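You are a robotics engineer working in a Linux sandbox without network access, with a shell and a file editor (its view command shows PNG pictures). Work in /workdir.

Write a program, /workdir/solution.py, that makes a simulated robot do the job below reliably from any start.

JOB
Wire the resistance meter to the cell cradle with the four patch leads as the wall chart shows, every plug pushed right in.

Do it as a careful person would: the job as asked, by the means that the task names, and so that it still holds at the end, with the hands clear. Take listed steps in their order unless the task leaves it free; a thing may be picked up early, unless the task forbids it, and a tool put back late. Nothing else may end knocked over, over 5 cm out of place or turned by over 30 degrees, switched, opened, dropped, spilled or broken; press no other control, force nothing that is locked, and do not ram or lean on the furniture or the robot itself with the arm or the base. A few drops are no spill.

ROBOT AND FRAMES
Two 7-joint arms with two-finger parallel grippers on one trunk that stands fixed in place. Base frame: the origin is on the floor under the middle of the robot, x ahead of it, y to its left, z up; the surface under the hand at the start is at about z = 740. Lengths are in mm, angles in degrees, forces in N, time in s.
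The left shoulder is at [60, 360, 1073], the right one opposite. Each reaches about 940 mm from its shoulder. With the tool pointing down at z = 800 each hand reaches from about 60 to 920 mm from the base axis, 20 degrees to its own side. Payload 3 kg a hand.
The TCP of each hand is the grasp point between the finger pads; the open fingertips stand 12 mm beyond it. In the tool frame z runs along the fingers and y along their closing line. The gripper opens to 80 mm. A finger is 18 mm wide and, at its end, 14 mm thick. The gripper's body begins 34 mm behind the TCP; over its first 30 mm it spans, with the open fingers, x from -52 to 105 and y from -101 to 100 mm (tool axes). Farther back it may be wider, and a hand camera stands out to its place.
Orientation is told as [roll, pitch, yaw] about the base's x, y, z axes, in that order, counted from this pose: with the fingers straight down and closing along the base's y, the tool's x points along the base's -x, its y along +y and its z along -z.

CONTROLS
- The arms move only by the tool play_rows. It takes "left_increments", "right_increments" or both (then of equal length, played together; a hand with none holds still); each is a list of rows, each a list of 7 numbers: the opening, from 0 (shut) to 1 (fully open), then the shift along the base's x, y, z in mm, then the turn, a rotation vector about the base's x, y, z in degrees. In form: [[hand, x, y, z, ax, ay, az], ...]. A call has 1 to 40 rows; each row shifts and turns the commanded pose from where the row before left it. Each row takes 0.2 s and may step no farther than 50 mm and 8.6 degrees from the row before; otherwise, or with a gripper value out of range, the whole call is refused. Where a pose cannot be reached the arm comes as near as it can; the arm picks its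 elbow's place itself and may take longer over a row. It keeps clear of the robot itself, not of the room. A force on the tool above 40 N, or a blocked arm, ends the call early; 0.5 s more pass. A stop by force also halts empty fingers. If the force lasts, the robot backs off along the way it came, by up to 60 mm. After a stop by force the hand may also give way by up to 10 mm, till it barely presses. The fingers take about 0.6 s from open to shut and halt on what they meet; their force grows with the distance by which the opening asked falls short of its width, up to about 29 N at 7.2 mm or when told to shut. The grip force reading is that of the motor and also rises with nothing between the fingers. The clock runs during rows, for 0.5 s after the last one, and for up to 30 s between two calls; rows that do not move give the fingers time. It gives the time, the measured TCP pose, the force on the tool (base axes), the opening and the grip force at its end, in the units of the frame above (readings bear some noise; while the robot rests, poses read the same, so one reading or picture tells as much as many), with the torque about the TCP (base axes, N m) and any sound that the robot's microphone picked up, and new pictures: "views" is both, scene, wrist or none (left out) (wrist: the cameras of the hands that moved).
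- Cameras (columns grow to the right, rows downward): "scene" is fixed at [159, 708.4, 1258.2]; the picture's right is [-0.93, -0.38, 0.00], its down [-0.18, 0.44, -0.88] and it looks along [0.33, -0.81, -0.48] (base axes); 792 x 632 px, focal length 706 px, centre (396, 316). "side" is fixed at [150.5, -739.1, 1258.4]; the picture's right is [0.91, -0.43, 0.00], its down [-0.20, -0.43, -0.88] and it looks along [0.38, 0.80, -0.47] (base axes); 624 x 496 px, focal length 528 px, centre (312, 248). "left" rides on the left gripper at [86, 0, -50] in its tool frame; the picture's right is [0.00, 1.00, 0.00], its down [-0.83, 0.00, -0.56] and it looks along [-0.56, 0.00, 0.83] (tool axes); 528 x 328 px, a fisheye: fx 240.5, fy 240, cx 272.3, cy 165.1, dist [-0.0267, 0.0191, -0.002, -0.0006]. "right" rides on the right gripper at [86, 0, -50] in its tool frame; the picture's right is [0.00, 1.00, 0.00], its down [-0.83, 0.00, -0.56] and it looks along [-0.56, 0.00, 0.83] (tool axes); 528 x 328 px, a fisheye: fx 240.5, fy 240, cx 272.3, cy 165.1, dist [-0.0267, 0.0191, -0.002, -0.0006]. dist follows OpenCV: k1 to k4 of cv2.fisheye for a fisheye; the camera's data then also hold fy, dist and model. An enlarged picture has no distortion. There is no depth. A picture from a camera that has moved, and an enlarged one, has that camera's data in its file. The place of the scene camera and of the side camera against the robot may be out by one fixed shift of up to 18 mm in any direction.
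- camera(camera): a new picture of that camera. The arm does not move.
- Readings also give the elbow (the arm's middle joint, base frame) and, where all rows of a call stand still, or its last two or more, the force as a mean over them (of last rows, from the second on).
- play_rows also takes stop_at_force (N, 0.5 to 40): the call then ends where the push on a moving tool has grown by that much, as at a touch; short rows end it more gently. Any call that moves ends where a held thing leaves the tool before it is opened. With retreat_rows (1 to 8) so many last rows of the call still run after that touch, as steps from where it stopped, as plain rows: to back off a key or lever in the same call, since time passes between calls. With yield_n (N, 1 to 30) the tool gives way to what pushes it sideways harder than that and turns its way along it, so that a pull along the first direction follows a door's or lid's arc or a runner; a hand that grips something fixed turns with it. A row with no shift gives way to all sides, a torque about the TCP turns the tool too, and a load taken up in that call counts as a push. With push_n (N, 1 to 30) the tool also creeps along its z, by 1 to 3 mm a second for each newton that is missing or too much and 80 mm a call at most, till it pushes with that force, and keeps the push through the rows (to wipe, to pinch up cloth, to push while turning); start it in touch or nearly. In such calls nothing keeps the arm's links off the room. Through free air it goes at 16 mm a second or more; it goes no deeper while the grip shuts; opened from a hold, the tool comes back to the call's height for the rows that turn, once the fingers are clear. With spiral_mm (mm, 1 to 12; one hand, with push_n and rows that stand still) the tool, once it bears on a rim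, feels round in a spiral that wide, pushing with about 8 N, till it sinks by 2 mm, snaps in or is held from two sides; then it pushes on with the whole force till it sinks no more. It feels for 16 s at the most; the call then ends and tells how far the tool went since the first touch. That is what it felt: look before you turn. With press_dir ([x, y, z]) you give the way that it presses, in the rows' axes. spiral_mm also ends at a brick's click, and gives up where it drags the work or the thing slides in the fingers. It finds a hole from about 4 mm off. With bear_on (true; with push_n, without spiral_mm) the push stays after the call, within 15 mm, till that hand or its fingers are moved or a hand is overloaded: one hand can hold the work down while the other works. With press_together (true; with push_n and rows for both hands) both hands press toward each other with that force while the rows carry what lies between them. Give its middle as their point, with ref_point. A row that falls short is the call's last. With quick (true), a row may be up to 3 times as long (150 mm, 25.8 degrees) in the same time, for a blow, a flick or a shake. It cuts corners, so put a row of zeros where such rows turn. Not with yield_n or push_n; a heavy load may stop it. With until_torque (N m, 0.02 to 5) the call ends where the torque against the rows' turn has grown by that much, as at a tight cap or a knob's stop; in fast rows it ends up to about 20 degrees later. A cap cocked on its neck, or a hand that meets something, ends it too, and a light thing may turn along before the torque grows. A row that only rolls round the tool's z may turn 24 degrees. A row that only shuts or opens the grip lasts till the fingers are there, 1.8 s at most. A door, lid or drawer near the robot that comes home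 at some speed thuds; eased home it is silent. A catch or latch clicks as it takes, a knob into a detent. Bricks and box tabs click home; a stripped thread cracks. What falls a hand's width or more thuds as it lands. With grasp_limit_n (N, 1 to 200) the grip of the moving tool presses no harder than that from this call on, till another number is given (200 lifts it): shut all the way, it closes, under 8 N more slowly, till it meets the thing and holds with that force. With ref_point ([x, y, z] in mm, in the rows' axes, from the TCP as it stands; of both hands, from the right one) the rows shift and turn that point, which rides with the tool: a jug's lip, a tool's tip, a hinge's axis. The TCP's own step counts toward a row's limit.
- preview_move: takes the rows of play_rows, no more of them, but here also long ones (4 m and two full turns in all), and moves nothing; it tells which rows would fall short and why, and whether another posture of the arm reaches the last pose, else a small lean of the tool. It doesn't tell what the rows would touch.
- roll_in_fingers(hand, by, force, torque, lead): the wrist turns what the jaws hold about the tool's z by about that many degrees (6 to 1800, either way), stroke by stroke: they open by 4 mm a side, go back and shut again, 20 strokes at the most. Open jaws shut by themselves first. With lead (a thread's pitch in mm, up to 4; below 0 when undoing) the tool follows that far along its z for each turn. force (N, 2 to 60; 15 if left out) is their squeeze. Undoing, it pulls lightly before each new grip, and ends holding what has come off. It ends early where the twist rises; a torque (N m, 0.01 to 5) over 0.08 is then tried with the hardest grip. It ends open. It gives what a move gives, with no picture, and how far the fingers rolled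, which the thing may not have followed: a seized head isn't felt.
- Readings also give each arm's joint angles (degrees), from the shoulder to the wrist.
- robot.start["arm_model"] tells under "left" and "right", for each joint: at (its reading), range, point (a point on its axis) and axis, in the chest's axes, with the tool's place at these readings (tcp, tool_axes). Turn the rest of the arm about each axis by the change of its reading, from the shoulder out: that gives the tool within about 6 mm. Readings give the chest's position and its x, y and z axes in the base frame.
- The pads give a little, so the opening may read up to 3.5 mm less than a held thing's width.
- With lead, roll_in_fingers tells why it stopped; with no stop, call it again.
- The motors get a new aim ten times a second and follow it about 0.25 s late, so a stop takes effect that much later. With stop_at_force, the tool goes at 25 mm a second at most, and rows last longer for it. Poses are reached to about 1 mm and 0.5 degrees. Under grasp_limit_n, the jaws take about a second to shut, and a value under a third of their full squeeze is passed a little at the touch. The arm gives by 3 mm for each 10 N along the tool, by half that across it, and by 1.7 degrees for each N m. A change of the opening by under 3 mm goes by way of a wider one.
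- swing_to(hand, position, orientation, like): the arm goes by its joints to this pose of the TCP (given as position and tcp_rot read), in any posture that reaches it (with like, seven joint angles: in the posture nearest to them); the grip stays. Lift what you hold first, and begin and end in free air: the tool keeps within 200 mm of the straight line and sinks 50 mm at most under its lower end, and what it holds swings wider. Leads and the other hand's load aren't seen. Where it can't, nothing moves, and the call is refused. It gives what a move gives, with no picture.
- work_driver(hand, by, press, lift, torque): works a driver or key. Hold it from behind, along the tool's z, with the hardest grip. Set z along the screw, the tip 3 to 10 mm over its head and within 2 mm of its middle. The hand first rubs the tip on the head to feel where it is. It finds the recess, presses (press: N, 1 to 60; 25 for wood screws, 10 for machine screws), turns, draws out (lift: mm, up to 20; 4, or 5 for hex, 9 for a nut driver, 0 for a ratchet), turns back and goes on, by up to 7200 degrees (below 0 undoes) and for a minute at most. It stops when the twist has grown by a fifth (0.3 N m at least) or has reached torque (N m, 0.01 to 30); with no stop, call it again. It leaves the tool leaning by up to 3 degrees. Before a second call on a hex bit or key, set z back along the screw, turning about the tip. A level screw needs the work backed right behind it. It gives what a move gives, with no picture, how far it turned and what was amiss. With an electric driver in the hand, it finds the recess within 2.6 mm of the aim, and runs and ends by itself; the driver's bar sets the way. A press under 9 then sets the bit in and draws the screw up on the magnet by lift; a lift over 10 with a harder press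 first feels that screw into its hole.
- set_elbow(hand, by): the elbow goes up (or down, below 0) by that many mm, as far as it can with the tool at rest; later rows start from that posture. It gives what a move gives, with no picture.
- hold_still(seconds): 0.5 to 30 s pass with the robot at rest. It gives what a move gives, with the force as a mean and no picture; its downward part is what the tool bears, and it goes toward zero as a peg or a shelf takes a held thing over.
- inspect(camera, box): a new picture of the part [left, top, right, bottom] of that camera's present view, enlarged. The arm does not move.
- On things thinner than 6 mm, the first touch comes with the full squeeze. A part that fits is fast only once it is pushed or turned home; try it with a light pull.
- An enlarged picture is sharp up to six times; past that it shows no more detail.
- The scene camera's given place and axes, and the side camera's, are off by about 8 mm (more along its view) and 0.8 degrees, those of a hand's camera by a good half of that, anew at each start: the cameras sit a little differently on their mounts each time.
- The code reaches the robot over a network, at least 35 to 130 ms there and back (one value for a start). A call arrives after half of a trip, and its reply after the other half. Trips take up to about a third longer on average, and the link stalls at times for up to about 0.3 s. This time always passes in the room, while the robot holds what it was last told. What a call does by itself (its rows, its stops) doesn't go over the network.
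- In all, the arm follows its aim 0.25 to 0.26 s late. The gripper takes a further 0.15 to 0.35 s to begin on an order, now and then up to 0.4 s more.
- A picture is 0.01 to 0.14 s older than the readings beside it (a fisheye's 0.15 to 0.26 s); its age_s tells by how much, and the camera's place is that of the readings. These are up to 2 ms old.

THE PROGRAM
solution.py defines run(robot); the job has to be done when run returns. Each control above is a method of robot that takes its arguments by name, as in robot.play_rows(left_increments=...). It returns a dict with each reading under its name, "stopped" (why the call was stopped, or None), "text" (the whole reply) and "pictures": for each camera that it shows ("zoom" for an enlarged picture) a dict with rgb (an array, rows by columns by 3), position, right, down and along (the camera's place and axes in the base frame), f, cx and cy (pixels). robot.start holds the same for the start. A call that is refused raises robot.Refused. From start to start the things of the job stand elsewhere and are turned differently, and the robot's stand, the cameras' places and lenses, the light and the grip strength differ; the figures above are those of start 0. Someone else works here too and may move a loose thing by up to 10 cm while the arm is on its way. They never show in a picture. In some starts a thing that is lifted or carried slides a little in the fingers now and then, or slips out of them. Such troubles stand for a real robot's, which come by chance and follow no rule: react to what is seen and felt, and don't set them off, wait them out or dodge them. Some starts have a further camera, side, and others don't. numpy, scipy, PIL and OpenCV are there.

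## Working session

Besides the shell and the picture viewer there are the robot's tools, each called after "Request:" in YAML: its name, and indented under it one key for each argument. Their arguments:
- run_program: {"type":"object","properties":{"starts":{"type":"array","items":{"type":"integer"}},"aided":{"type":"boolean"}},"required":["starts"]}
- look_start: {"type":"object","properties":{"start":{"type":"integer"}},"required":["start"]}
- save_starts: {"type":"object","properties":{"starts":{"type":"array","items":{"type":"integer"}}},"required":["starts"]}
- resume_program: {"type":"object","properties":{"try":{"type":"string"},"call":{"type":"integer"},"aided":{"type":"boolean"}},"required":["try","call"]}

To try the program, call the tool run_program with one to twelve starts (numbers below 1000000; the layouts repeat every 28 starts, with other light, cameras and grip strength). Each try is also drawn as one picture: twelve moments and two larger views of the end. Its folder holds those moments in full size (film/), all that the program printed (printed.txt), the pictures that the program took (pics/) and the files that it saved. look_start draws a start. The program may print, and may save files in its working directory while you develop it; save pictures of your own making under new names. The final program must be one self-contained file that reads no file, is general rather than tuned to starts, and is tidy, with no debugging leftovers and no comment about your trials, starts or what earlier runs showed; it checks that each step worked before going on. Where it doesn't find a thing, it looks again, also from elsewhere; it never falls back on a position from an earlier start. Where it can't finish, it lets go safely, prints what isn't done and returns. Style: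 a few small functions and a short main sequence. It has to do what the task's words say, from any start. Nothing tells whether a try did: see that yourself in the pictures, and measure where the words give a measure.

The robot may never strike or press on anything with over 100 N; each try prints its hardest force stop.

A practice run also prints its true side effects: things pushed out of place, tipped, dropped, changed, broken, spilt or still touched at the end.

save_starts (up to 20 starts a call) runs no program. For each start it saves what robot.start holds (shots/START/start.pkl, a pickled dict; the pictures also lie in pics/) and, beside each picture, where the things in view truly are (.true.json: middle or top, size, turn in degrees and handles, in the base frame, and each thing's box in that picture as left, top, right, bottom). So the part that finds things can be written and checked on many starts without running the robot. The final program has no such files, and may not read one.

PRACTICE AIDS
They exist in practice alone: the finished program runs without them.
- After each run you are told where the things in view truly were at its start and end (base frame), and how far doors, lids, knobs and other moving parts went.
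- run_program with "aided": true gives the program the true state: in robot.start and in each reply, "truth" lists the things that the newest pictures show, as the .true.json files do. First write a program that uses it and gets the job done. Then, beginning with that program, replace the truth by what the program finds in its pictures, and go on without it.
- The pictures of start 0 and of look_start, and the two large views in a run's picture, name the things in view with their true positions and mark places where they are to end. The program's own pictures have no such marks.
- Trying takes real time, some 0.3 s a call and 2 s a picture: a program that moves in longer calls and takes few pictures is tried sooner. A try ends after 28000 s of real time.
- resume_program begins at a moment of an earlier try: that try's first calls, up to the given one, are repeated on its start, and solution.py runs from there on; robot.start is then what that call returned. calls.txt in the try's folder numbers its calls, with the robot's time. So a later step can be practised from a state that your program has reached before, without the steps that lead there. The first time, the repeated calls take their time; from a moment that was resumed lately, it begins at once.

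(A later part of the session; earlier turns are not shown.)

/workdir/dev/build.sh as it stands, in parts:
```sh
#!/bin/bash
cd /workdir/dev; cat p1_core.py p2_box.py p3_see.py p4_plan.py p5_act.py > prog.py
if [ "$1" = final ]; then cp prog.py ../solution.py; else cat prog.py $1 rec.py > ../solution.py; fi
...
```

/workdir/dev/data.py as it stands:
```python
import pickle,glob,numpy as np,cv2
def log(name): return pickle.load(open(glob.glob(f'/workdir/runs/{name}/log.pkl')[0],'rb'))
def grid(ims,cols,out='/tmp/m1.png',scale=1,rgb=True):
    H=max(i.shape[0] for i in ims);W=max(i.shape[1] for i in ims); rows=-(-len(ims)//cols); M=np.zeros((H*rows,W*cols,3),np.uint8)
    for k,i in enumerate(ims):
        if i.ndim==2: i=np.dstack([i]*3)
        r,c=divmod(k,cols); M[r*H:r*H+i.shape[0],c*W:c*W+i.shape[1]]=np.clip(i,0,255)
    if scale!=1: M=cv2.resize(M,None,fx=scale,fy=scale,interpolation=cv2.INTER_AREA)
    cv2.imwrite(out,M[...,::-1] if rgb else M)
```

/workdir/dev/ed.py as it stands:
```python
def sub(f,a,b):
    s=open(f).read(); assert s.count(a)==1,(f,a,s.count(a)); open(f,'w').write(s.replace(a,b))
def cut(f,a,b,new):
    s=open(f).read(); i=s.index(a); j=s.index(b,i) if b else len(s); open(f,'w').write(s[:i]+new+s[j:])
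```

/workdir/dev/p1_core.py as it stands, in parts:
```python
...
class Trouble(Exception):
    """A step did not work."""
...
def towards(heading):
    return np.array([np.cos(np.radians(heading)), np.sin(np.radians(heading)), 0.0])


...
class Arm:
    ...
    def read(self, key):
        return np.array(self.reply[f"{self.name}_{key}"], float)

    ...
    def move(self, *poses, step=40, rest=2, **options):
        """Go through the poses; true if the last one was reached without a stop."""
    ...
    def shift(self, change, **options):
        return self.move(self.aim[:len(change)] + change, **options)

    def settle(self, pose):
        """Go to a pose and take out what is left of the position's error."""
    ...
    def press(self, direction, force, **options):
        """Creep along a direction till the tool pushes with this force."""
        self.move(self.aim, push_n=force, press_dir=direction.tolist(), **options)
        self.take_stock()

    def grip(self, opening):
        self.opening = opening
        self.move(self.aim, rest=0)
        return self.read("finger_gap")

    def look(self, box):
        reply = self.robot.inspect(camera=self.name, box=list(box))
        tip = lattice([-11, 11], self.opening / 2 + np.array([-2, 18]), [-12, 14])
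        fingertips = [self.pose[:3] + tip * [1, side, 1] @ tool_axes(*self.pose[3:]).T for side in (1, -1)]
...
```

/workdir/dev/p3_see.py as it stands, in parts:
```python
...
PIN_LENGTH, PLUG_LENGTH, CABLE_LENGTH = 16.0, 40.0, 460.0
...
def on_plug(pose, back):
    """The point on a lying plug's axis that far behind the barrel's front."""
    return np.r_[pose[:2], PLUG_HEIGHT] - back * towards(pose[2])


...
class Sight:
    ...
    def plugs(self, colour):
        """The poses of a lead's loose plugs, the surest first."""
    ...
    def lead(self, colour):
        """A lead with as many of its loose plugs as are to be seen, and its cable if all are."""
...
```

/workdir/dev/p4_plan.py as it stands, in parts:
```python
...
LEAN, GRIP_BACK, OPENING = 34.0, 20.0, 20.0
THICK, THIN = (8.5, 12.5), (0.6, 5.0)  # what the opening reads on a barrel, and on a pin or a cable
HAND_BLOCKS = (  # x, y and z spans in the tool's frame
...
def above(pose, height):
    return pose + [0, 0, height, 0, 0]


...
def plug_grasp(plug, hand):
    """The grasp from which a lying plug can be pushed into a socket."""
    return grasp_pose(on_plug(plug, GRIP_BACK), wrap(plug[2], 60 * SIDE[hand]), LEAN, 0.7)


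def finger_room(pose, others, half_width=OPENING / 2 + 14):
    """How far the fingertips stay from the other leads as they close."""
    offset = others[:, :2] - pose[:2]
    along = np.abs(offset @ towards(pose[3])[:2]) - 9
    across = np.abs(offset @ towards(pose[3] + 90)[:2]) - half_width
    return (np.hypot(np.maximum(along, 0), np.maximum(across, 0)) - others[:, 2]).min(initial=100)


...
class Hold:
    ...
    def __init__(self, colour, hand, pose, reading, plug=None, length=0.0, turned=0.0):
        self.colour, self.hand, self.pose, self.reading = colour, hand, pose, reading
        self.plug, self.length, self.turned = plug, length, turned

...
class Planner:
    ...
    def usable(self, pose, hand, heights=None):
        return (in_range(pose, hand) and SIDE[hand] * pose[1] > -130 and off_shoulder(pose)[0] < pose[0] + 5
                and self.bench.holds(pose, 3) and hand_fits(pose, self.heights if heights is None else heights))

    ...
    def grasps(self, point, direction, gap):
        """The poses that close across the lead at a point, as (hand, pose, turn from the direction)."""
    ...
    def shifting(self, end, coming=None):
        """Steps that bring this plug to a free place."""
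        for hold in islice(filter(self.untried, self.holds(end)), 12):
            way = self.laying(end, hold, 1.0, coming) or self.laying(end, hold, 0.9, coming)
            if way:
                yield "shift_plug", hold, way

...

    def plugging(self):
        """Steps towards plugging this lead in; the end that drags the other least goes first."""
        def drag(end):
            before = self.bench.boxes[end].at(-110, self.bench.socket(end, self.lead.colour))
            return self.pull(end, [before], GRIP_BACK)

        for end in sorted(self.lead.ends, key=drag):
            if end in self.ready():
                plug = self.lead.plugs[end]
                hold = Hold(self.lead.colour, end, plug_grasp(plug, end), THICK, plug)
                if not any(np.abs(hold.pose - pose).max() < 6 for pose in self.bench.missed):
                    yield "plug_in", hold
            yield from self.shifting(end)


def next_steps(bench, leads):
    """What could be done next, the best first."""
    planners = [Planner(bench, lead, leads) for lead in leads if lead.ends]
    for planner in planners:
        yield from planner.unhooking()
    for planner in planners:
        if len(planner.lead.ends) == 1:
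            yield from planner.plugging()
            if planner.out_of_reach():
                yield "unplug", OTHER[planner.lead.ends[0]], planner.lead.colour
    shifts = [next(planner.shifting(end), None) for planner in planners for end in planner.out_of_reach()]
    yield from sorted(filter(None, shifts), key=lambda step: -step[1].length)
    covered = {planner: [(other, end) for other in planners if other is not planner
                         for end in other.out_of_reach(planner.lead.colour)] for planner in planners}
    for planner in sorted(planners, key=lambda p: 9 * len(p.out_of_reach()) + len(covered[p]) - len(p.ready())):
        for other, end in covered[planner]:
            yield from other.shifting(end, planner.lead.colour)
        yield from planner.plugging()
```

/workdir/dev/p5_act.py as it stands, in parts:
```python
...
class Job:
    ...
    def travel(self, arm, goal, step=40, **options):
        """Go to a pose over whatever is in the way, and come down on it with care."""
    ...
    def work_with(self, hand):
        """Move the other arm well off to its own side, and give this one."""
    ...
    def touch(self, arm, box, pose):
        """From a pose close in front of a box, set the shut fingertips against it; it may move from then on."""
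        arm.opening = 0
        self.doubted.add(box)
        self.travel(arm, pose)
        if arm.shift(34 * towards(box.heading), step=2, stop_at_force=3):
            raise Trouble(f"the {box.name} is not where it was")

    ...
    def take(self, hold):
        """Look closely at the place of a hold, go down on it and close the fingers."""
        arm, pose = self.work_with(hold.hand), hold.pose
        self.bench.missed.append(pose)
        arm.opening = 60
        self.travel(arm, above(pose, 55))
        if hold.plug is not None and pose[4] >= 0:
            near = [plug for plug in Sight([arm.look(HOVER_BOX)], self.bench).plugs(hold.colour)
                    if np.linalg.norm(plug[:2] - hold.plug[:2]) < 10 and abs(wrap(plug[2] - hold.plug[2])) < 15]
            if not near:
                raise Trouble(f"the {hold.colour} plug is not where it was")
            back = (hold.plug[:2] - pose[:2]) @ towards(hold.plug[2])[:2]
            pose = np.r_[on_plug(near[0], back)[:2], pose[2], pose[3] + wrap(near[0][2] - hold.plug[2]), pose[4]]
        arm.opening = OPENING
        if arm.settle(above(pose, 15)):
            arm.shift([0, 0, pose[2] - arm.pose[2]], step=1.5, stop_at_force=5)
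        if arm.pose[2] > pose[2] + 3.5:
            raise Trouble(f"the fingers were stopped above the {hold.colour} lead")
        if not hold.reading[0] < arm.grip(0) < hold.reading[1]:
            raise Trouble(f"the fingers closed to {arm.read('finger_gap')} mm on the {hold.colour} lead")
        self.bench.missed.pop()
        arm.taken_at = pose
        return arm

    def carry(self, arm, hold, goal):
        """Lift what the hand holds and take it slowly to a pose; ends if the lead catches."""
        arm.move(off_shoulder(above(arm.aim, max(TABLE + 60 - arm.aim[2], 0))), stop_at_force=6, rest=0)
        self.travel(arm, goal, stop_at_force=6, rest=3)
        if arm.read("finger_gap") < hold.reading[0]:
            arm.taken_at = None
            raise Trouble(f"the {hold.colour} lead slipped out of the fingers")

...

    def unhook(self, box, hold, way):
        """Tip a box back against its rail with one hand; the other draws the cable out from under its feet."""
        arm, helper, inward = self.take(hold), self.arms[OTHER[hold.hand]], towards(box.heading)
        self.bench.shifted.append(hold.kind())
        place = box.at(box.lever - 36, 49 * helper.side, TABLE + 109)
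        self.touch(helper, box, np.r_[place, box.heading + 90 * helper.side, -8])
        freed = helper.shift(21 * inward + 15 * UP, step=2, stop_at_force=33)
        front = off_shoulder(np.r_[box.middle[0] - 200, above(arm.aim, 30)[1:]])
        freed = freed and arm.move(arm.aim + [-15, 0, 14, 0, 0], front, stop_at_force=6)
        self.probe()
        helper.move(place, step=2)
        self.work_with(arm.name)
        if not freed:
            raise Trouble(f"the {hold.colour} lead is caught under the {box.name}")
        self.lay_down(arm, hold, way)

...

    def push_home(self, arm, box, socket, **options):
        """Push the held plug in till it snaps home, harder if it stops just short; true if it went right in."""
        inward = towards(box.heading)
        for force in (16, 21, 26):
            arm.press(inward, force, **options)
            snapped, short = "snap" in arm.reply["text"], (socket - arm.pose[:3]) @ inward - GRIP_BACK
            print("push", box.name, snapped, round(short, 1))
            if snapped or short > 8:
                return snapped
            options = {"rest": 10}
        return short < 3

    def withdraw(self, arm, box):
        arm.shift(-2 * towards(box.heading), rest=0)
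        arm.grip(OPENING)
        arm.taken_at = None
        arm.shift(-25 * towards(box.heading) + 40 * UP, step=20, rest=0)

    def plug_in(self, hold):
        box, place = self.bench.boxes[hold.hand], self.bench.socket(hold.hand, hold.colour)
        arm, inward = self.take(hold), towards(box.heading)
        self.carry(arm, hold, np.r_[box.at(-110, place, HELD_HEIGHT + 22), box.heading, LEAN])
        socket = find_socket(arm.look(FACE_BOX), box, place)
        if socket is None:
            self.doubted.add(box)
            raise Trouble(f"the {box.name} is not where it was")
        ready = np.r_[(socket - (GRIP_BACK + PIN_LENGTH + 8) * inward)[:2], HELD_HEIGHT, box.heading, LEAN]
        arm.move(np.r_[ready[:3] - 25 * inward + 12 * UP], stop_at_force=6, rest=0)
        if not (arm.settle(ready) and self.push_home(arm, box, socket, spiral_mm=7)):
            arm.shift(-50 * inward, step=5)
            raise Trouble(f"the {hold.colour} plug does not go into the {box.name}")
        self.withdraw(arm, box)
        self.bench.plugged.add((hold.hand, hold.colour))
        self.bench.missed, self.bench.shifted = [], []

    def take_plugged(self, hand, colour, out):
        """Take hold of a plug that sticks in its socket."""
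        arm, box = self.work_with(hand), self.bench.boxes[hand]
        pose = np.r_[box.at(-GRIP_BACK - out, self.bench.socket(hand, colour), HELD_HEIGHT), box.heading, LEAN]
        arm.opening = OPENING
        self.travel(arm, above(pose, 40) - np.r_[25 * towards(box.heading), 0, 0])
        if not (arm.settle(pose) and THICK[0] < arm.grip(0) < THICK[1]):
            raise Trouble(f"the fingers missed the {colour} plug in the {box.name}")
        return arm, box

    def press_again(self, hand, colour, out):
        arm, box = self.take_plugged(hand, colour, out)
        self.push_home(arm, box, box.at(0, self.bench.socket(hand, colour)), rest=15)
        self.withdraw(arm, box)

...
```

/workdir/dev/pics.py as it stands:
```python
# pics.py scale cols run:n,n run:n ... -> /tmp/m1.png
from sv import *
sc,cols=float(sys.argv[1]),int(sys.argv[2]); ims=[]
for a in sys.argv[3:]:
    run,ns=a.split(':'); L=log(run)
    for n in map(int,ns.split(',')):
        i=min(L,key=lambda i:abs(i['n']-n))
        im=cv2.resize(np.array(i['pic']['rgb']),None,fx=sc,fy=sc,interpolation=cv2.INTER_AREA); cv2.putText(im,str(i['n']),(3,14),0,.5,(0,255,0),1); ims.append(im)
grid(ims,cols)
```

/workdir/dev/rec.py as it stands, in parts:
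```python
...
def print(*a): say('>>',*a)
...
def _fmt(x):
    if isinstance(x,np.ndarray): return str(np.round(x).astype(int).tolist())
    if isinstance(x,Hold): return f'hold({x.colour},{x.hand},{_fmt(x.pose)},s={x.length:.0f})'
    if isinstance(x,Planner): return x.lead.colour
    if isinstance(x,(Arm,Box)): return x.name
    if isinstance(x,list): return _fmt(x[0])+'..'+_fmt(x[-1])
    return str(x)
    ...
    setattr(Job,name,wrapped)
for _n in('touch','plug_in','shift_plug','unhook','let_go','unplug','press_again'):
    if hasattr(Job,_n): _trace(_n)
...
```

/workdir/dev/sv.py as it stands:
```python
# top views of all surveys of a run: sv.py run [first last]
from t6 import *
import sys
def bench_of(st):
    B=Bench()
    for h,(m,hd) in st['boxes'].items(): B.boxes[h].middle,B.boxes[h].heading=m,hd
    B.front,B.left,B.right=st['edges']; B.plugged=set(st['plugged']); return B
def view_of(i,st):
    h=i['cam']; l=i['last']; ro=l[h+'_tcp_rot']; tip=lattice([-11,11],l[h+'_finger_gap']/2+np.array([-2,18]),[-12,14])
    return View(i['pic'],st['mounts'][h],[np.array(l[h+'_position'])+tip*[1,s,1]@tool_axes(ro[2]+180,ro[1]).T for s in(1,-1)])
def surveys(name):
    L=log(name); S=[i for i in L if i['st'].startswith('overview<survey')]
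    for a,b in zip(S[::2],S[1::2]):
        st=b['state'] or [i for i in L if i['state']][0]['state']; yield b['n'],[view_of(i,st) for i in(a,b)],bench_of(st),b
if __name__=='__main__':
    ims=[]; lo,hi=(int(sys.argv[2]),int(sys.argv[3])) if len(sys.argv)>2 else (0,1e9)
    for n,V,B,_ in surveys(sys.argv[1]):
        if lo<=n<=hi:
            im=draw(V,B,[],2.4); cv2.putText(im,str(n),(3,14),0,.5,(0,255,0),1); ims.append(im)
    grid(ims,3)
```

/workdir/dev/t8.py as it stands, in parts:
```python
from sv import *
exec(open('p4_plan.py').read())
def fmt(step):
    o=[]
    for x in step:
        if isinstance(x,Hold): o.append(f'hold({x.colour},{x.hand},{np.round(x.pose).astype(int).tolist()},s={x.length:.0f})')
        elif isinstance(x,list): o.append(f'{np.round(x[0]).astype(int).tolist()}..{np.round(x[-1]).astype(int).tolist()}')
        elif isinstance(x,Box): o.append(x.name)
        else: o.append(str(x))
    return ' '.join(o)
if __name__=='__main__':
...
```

View /tmp/m1.png

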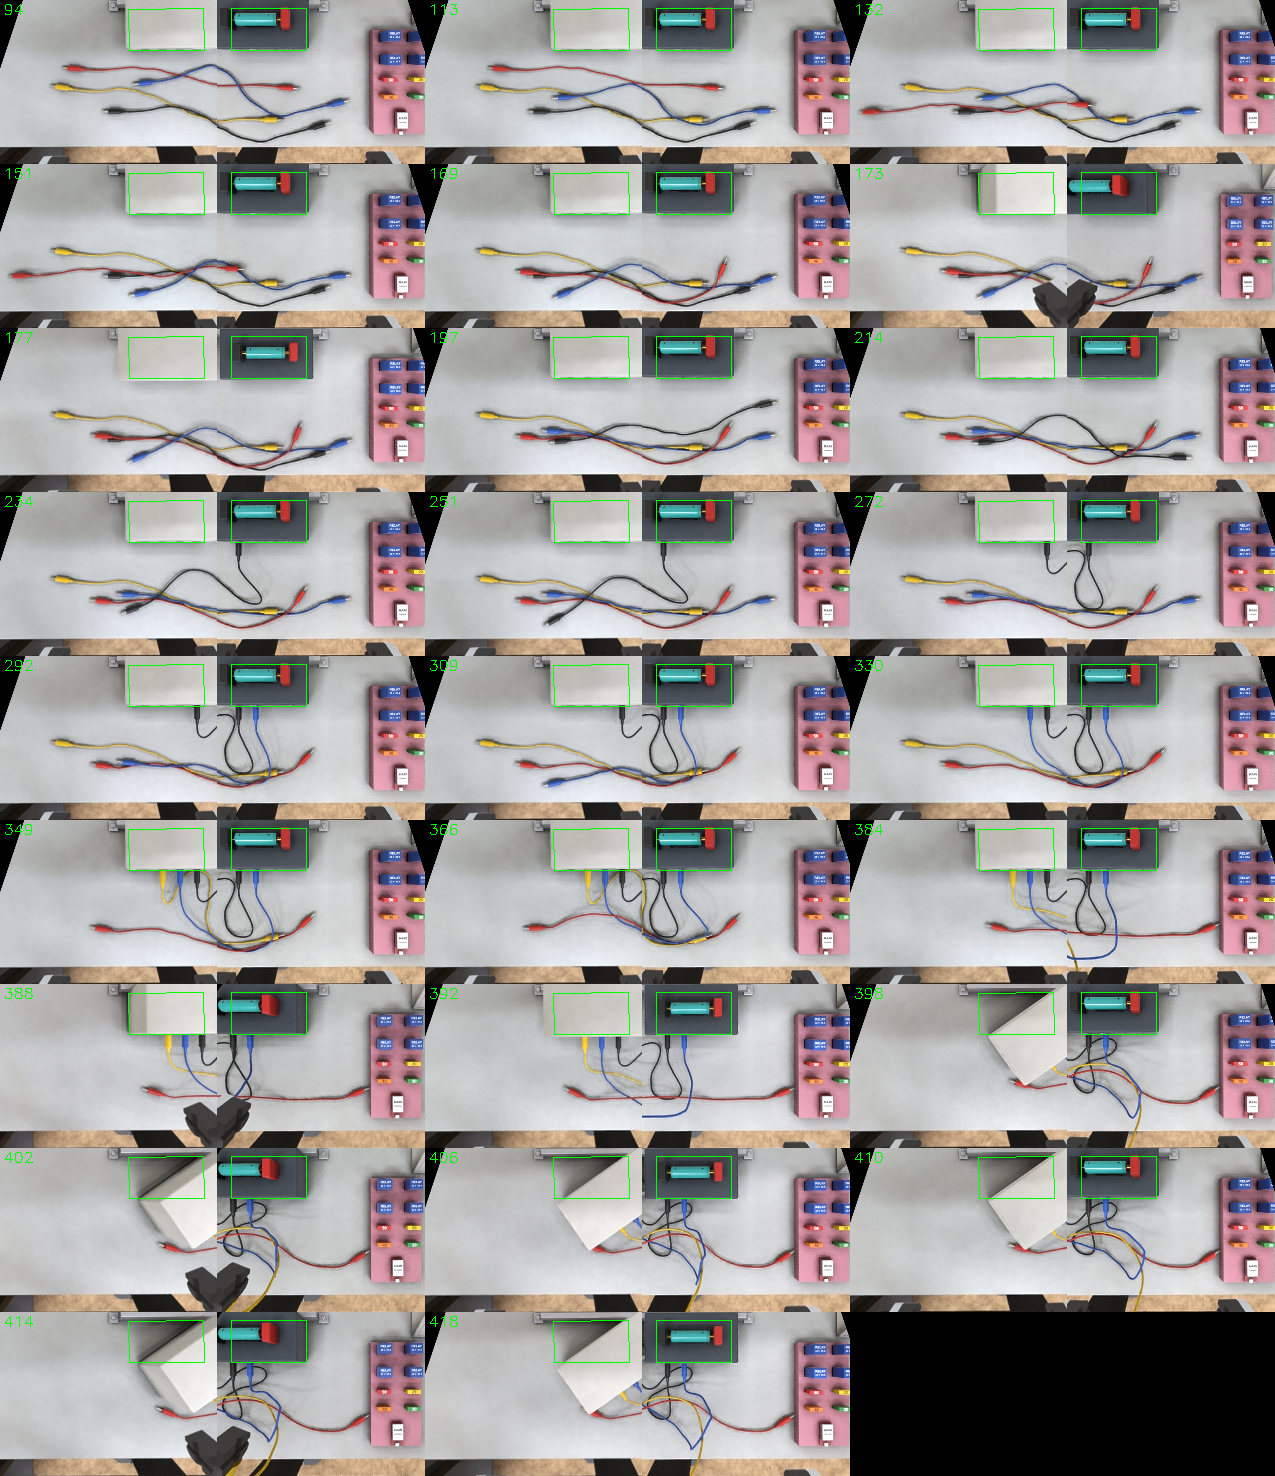

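```bash
cd /workdir/dev; python3 pics.py 1 3 022_start17:352,369,384,387,388,398; python3 - <<'E'
from data import *
for i in log('022_start17'):
    if 365<i['n']<420 and i['truth']: print(i['n'],[(t['name'][:8],[int(x) for x in t['centre']]) for t in i['truth'] if 'yellow b' in t['name'] or 'meter' in t['name']])
E
```

```text
366 [('yellow b', [474, 138, 785]), ('yellow b', [324, -143, 746]), ('resistan', [535, 120, 797])]
369 [('yellow b', [474, 138, 785]), ('yellow b', [324, -143, 746])]
383 [('yellow b', [474, 138, 785]), ('yellow b', [379, -152, 989]), ('resistan', [535, 120, 797])]
384 [('yellow b', [474, 138, 785]), ('yellow b', [379, -152, 989]), ('resistan', [535, 120, 797])]
387 [('yellow b', [474, 138, 785]), ('yellow b', [415, -235, 1017])]
388 [('yellow b', [474, 138, 785]), ('yellow b', [415, -234, 1017])]
391 [('yellow b', [474, 138, 785]), ('yellow b', [405, -97, 1048]), ('resistan', [535, 120, 797])]
392 [('yellow b', [474, 138, 785]), ('yellow b', [405, -97, 1047]), ('resistan', [535, 120, 797])]
397 [('yellow b', [430, 65, 785]), ('yellow b', [378, -149, 985]), ('resistan', [491, 86, 797])]
398 [('yellow b', [430, 65, 785]), ('yellow b', [378, -149, 985]), ('resistan', [491, 86, 797])]
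401 [('yellow b', [430, 65, 785]), ('yellow b', [413, -234, 1012])]
402 [('yellow b', [430, 65, 785]), ('yellow b', [413, -234, 1012])]
405 [('yellow b', [430, 65, 785]), ('yellow b', [404, -100, 1043]), ('resistan', [491, 86, 797])]
406 [('yellow b', [430, 65, 785]), ('yellow b', [404, -100, 1043]), ('resistan', [491, 86, 797])]
409 [('yellow b', [430, 65, 785]), ('yellow b', [379, -151, 982]), ('resistan', [491, 86, 797])]
410 [('yellow b', [430, 65, 785]), ('yellow b', [379, -151, 982]), ('resistan', [491, 86, 797])]
413 [('yellow b', [430, 65, 785]), ('yellow b', [414, -236, 1011])]
414 [('yellow b', [430, 65, 785]), ('yellow b', [414, -236, 1011])]
417 [('yellow b', [430, 65, 785]), ('yellow b', [403, -101, 1041]), ('resistan', [491, 86, 797])]
418 [('yellow b', [430, 65, 785]), ('yellow b', [403, -102, 1041]), ('resistan', [491, 86, 797])]
```

View /tmp/m1.png

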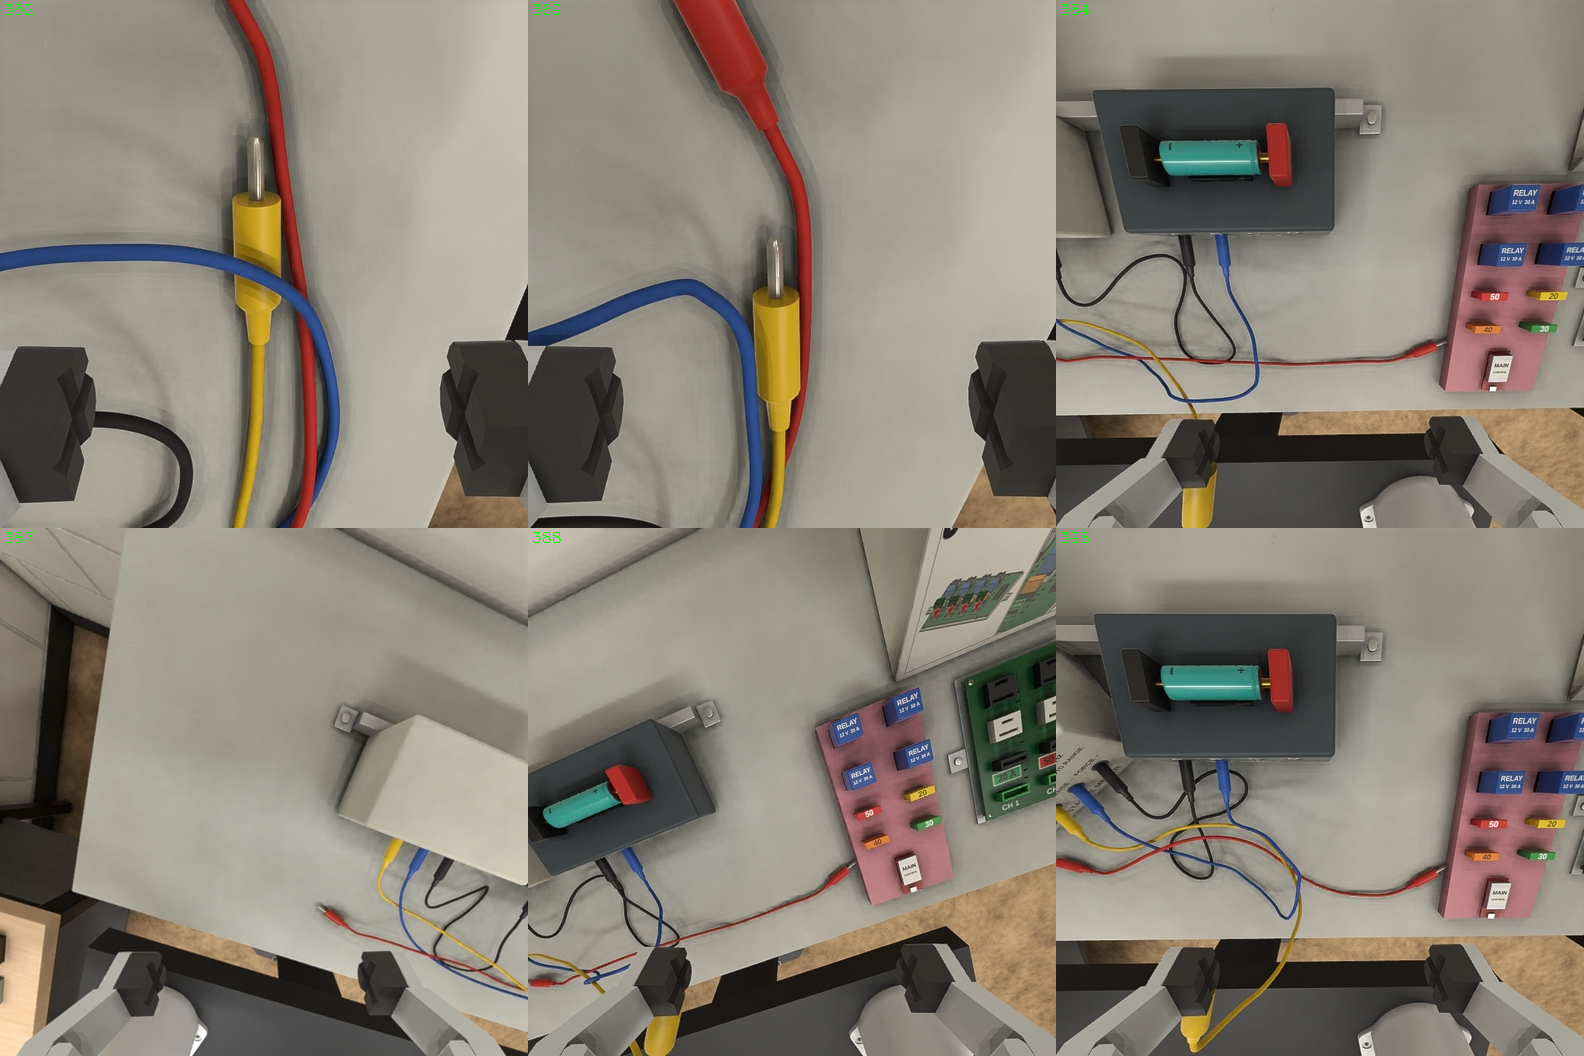

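```bash
cd /workdir/runs; for r in 022_*; do echo $r $(stat -c %y $r/solution.py $r/log.txt $r/film.png | cut -c12-19) $(ls $r/pics | wc -l) $(stat -c %y $r/pics/* | cut -c12-19 | sort | sed -n '1p;$p'); done; python3 - <<'E'
import re,glob,collections
D=collections.defaultdict(list)
for f in sorted(glob.glob('/workdir/runs/0[12][0-9]_*/log.txt')):
    if int(f.split('/')[3][:3])<19: continue
    kind=None
    for l in open(f):
        m=re.match(r'== #\d+ (\w+) .*hold\(.*s=(-?\d+)\)',l)
        if m: s=int(m[2]); kind=m[1]+(' pin' if s<0 else ' barrel' if s<30 or s>500 else ' cable')
        m=re.search(r' g(-?[\d.]+) .*grip<take<',l)
        if m: D[kind].append(float(m[1]))
for k,v in D.items(): print(k,len(v),sorted(collections.Counter(v).items()))
E
```

```text
022_start12 00:14:33 00:29:15 00:00:00 172 00:00:00 00:00:00
022_start17 00:14:33 01:01:38 00:00:00 502 00:00:00 00:00:00
022_start18 00:14:26 00:26:47 00:00:00 252 00:00:00 00:00:00
022_start6 00:14:36 00:30:10 00:00:00 174 00:00:00 00:00:00
shift_plug barrel 69 [(10.1, 1), (10.2, 4), (10.3, 2), (10.4, 6), (10.5, 11), (10.6, 14), (10.7, 14), (10.8, 6), (10.9, 3), (11.0, 3), (11.1, 2), (11.6, 1), (11.7, 1), (12.1, 1)]
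plug_in barrel 87 [(10.0, 1), (10.2, 3), (10.3, 2), (10.4, 15), (10.5, 14), (10.6, 16), (10.7, 13), (10.8, 12), (10.9, 8), (11.0, 2), (11.3, 1)]
shift_plug cable 11 [(0.1, 1), (1.4, 1), (1.5, 1), (1.7, 1), (2.3, 2), (2.4, 1), (2.5, 2), (2.6, 1), (3.0, 1)]
shift_plug pin 13 [(2.1, 1), (2.3, 2), (2.4, 2), (2.7, 1), (2.8, 1), (2.9, 1), (3.0, 1), (3.1, 2), (3.7, 1), (10.2, 1)]
unhook pin 9 [(2.4, 1), (2.6, 2), (2.7, 1), (2.8, 2), (3.0, 2), (3.2, 1)]
unhook barrel 15 [(10.4, 2), (10.6, 2), (10.7, 1), (10.8, 5), (10.9, 4), (11.1, 1)]
unhook cable 2 [(2.0, 1), (2.6, 1)]
```

```bash
cd /workdir/runs; sed -n '76,88p' 022_start17/log.txt | cut -c1-250; grep -B4 -A3 'push .* False' 022_start6/log.txt 022_start12/log.txt | sed -E 's/ q\[[^]]*\] e[0-9]+//; s/^022_start//; s/.log.txt//' | grep -v pic | cut -c1-170
```

```text
#71 t157 l [469.5,471.0,930.2] h60 l20 F[-1,0,0] g80.0 q[10,-11,-26,156,-46,26,-95] e1396 work_with<sight_sockets<find_again  
#72 t159 r [344.3,-116.3,845.1] h-2 l34 F[0,0,-1] g79.7 q[0,1,41,159,-105,24,-37] e1386 sight_sockets<find_again  
#73 pic right sight_sockets<find_again
#74 t162 r [379.6,-28.7,830.7] h-37 l45 F[0,0,0] g79.7 q[16,26,43,136,-76,66,-26] e1333 sight_sockets<find_again  
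#75 pic right sight_sockets<find_again
== #75 touch right cradle [439, -171, 782, -2, 34]
#76 t166 r [439.3,-171.3,781.5] h-2 l34 F[0,-1,0] g0.0 q[-7,22,30,147,-130,29,-32] e1341 travel<touch<back_cradle  
#77 t170 r [465.2,-172.8,781.4] h-2 l34 F[0,0,-1] g0.0 q[-8,24,29,144,-130,28,-35] e1336 touch<back_cradle  STOP  F changed by as much as was asked; the commanded pose now l
#78 t171 r [466.0,-171.9,780.5] h-2 l34 F[-16,-2,11] g14.0 q[-7,24,28,143,-128,27,-37] e1330 back_cradle  STOP  F passed its limit at 40 N (the readings are from after the
#79 t173 r [471.5,-171.3,781.2] h-1 l33 F[-17,-2,2] g0.0 q[-7,24,28,142,-129,26,-38] e1333 back_cradle  
#80 t176 r [471.5,-171.2,781.2] h-1 l33 F[-20,-2,2] g0.0 q[-7,24,28,142,-129,26,-38] e1332 back_cradle  
#81 t177 r [434.9,-172.8,781.0] h-2 l34 F[0,0,0] g0.0 q[-7,21,30,148,-130,29,-32] e1342 back_cradle  
#82 t180 r [405.2,-198.9,999.9] h0 l14 F[0,0,1] g80.0 q[30,-29,-4,163,-14,35,-143] e1390 look_down<overview<spot_cradle  
6-#172 t431 l [412.6,50.5,807.9] h1 l34 F[-1,0,0] g10.7 plug_in  
6-#173 t433 l [437.8,51.1,795.7] h1 l34 F[0,0,0] g10.7 plug_in  
6-#174 t434 l [438.6,50.6,794.7] h1 l34 F[0,0,0] g10.7 plug_in  
6-#175 t447 l [463.4,49.9,797.4] h1 l33 F[-6,0,0] g10.8 push_home<plug_in  STOP  it sank and bears again, or is held from two sides; the com
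6:>> push meter False -0.2
6-#176 t450 l [466.2,50.1,796.3] h0 l32 F[-19,5,0] g10.8 push_home<plug_in ['heard: snap'] 
6->> push meter True -3.0
6-#177 t451 l [466.2,50.4,796.3] h0 l32 F[-16,3,-2] g10.8 withdraw<plug_in  
--
6-#211 t525 r [413.8,-160.8,807.0] h-0 l34 F[0,0,0] g10.9 plug_in  
6-#212 t527 r [438.7,-161.1,795.8] h-0 l34 F[0,0,-1] g10.9 plug_in  
6-#213 t528 r [440.5,-161.5,794.3] h-0 l34 F[0,0,0] g10.9 plug_in  
6-#214 t534 r [455.5,-161.8,798.0] h0 l33 F[-7,0,1] g10.8 push_home<plug_in  STOP  it sank and bears again, or is held from two sides; the com
6:>> push cradle False 9.0
6-#215 t537 r [406.0,-162.0,797.8] h0 l33 F[0,0,0] g10.8 plug_in  
6->> the blue plug does not go into the cradle
6-== #215 let_go
--
6-#371 t915 l [414.4,123.4,807.2] h2 l34 F[-1,1,0] g10.8 plug_in  
6-#372 t917 l [439.8,123.0,794.8] h2 l34 F[0,0,0] g10.8 plug_in  
6-#373 t929 l [463.9,123.6,797.2] h2 l34 F[-6,-1,0] g10.8 push_home<plug_in  STOP  it sank and bears again, or is held from two sides; the com
6:>> push meter False -0.4
6-#374 t932 l [466.8,123.0,797.2] h2 l32 F[-19,5,-4] g10.8 push_home<plug_in ['heard: snap'] 
6->> push meter True -3.3
6-#375 t933 l [466.7,123.1,796.8] h2 l32 F[-16,3,-5] g10.8 withdraw<plug_in  
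--
12-#374 t883 r [413.0,-40.4,805.4] h0 l34 F[-1,0,0] g10.2 plug_in  
12-#375 t885 r [438.8,-40.0,794.8] h0 l34 F[0,0,0] g10.2 plug_in  
12-#376 t886 r [440.3,-39.6,794.8] h0 l34 F[0,0,0] g10.6 plug_in  
12-#377 t892 r [458.6,-39.7,796.6] h0 l34 F[-7,0,1] g10.6 push_home<plug_in  STOP  it sank and bears again, or is held from two sides; the com
12:>> push cradle False 5.8
12-#378 t894 r [460.2,-39.9,796.5] h0 l33 F[-20,-3,2] g10.6 push_home<plug_in  
12:>> push cradle False 4.2
12-#379 t897 r [464.5,-39.9,796.0] h0 l33 F[-24,-4,1] g10.6 push_home<plug_in ['heard: snap'] 
12->> push cradle True -0.1
12-#380 t898 r [464.5,-40.0,795.8] h0 l33 F[-21,-3,-1] g10.6 withdraw<plug_in  
```

```bash
cd /workdir/dev; python3 pics.py 1 3 022_start12:378,386,387 022_start6:214,224,401
```

```text
(no output)
```

View /tmp/m1.png

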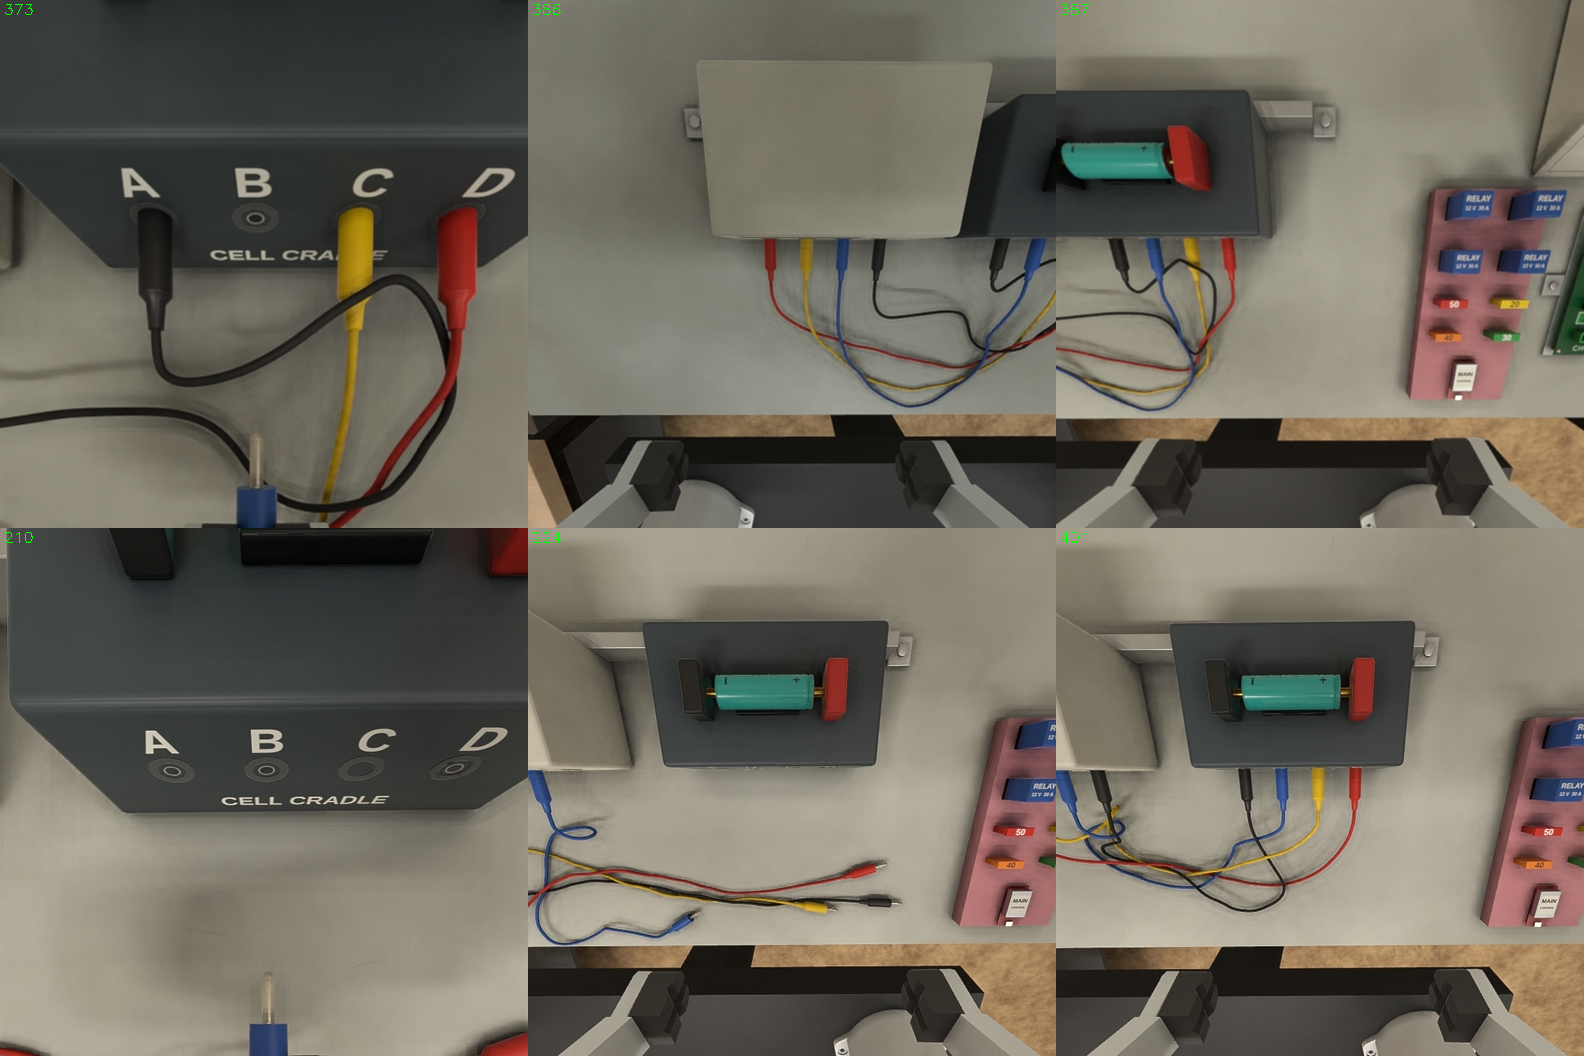

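```bash
cd /workdir/dev; cat > /tmp/e.py <<'E'
import sys; sys.path.insert(0,'/workdir/dev')
from ed import *
sub('p1_core.py','''        self.move(self.aim, rest=0)
        return self.read("finger_gap")
''','''        self.move(self.aim, rest=0)

    def holds(self, width):
        """Whether the fingers are closed on something of this width."""
        return max(self.opening + 0.8, width - 3) < self.read("finger_gap") < width + 1
''')
sub('p4_plan.py','THICK, THIN = (8.5, 12.5), (0.6, 5.0)  # what the opening reads on a barrel, and on a pin or a cable','THICK, THIN = 12.0, 4.0  # the width of a barrel, and of a pin or a cable')
s=open('p4_plan.py').read().replace('hold.reading','hold.width').replace('self.reading','self.width').replace('reading','width'); open('p4_plan.py','w').write(s)
sub('p4_plan.py','''    def plugging(self):''','''    def nudging(self):
        """Steps that push a plug back by its pin, so that the one beside it comes free."""
        for end, plug in self.lead.plugs.items():
            crowded = finger_room(plug_grasp(plug, end), self.tall) < 2
            for aside in (12, -12) if crowded else ():
                for hand, pose, _ in self.grasps(on_plug(plug, -36) + aside * towards(plug[2] + 90), plug[2], 1.5):
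                    way = np.linspace(pose, pose - np.r_[54 * towards(plug[2]), 0, 0], 4)
                    rooms = [finger_room(place, self.tall, 16) for place in way] + [finger_room(pose, self.others, 16)]
                    if min(rooms) > 0 and self.usable(way[-1], hand):
                        yield "nudge", hand, way

    def plugging(self):''')
sub('p4_plan.py','''        yield from planner.plugging()
''' if False else '''            yield from other.shifting(end, planner.lead.colour)
        yield from planner.plugging()
''','''            yield from other.shifting(end, planner.lead.colour)
        yield from planner.plugging()
    for planner in planners:
        yield from planner.nudging()
''')
sub('p5_act.py','''        arm.opening = 0
        self.doubted''','''        arm.opening = 3
        self.doubted''')
sub('p5_act.py','set the shut fingertips against it','set the fingertips against it')
sub('p5_act.py','''        if not hold.reading[0] < arm.grip(0) < hold.reading[1]:
''','''        arm.grip(hold.width - 2.5)
        if not arm.holds(hold.width):
''')
sub('p5_act.py','go down on it and close the fingers.','go down on it and close the fingers lightly.')
sub('p5_act.py','''        if arm.read("finger_gap") < hold.reading[0]:
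''','''        if not arm.holds(hold.width):
''')
sub('p5_act.py','''    def unhook(self''','''    def nudge(self, hand, way):
        """Sweep the fingertips along a way just above the table."""
        arm = self.work_with(hand)
        arm.opening = 3
        self.travel(arm, above(way[0], 30))
        if arm.settle(above(way[0], 15)) and arm.move(way[0], step=1.5, stop_at_force=4):
            arm.move(way[-1], step=3, stop_at_force=4)
        arm.shift([0, 0, 50], step=10)
        self.bench.missed, self.bench.shifted = [], []

    def unhook(self''')
cut('p5_act.py','    def push_home','    def withdraw','''    def push_home(self, arm, box, socket, **options):
        """Push the held plug in, harder if it sticks on the way; true if it snapped home."""
        inward = towards(box.heading)
        for force in (16, 21, 26):
            arm.press(inward, force, **options)
            print("push", box.name, "snap" in arm.reply["text"], round((socket - arm.pose[:3]) @ inward - GRIP_BACK, 1))
            if "snap" in arm.reply["text"]:
                return True
            if (socket - arm.pose[:3]) @ inward > GRIP_BACK + PIN_LENGTH - 5:
                arm.shift(-50 * inward, step=5)
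                raise Trouble(f"a plug does not go into the {box.name}")
            options = {"rest": 10}
        return False

''')
sub('p5_act.py','''        arm, inward = self.take(hold), towards(box.heading)
        self.carry''','''        arm, inward = self.take(hold), towards(box.heading)
        arm.grip(0)
        self.carry''')
cut('p5_act.py','        if not (arm.settle(ready) and','    def take_plugged','''        if not arm.settle(ready):
            raise Trouble(f"the {hold.colour} plug is held up in front of the {box.name}")
        snapped = self.push_home(arm, box, socket, spiral_mm=7)
        self.withdraw(arm, box)
        self.bench.plugged.add((hold.hand, hold.colour))
        self.bench.missed, self.bench.shifted = [], []
        if not snapped:
            self.press_again(hold.hand, hold.colour, 3)

''')
sub('p5_act.py','''        if not (arm.settle(pose) and THICK[0] < arm.grip(0) < THICK[1]):
''','''        if arm.settle(pose):
            arm.grip(0)
        if not arm.holds(THICK):
''')
sub('rec.py',"'touch','plug_in'","'nudge','touch','plug_in'")
sub('rec.py',"    if isinstance(x,np.ndarray): return","    if isinstance(x,np.ndarray) and x.ndim==2: return _fmt(list(x))\n    if isinstance(x,np.ndarray): return")
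sub('t8.py',"elif isinstance(x,list):","elif isinstance(x,(list,np.ndarray)):")
E
python3 /tmp/e.py; ./build.sh; python3 t8.py 022_start18 304 | sed 's/np.float64//g'; grep -n 'grip(' p5_act.py
```

```text
304 {'ryellow': (0.0), 'rblack': (-6.0), 'lblack': (-1.0), 'lyellow': (1.0)} nudge left [366, 252, 755, 92, 15]..[368, 198, 755, 92, 15] 1.5
146:        arm.grip(hold.width - 2.5)
164:        arm.grip(OPENING)
233:        arm.grip(OPENING)
240:        arm.grip(0)
264:            arm.grip(0)
289:                arm.grip(max(arm.opening, OPENING))
```

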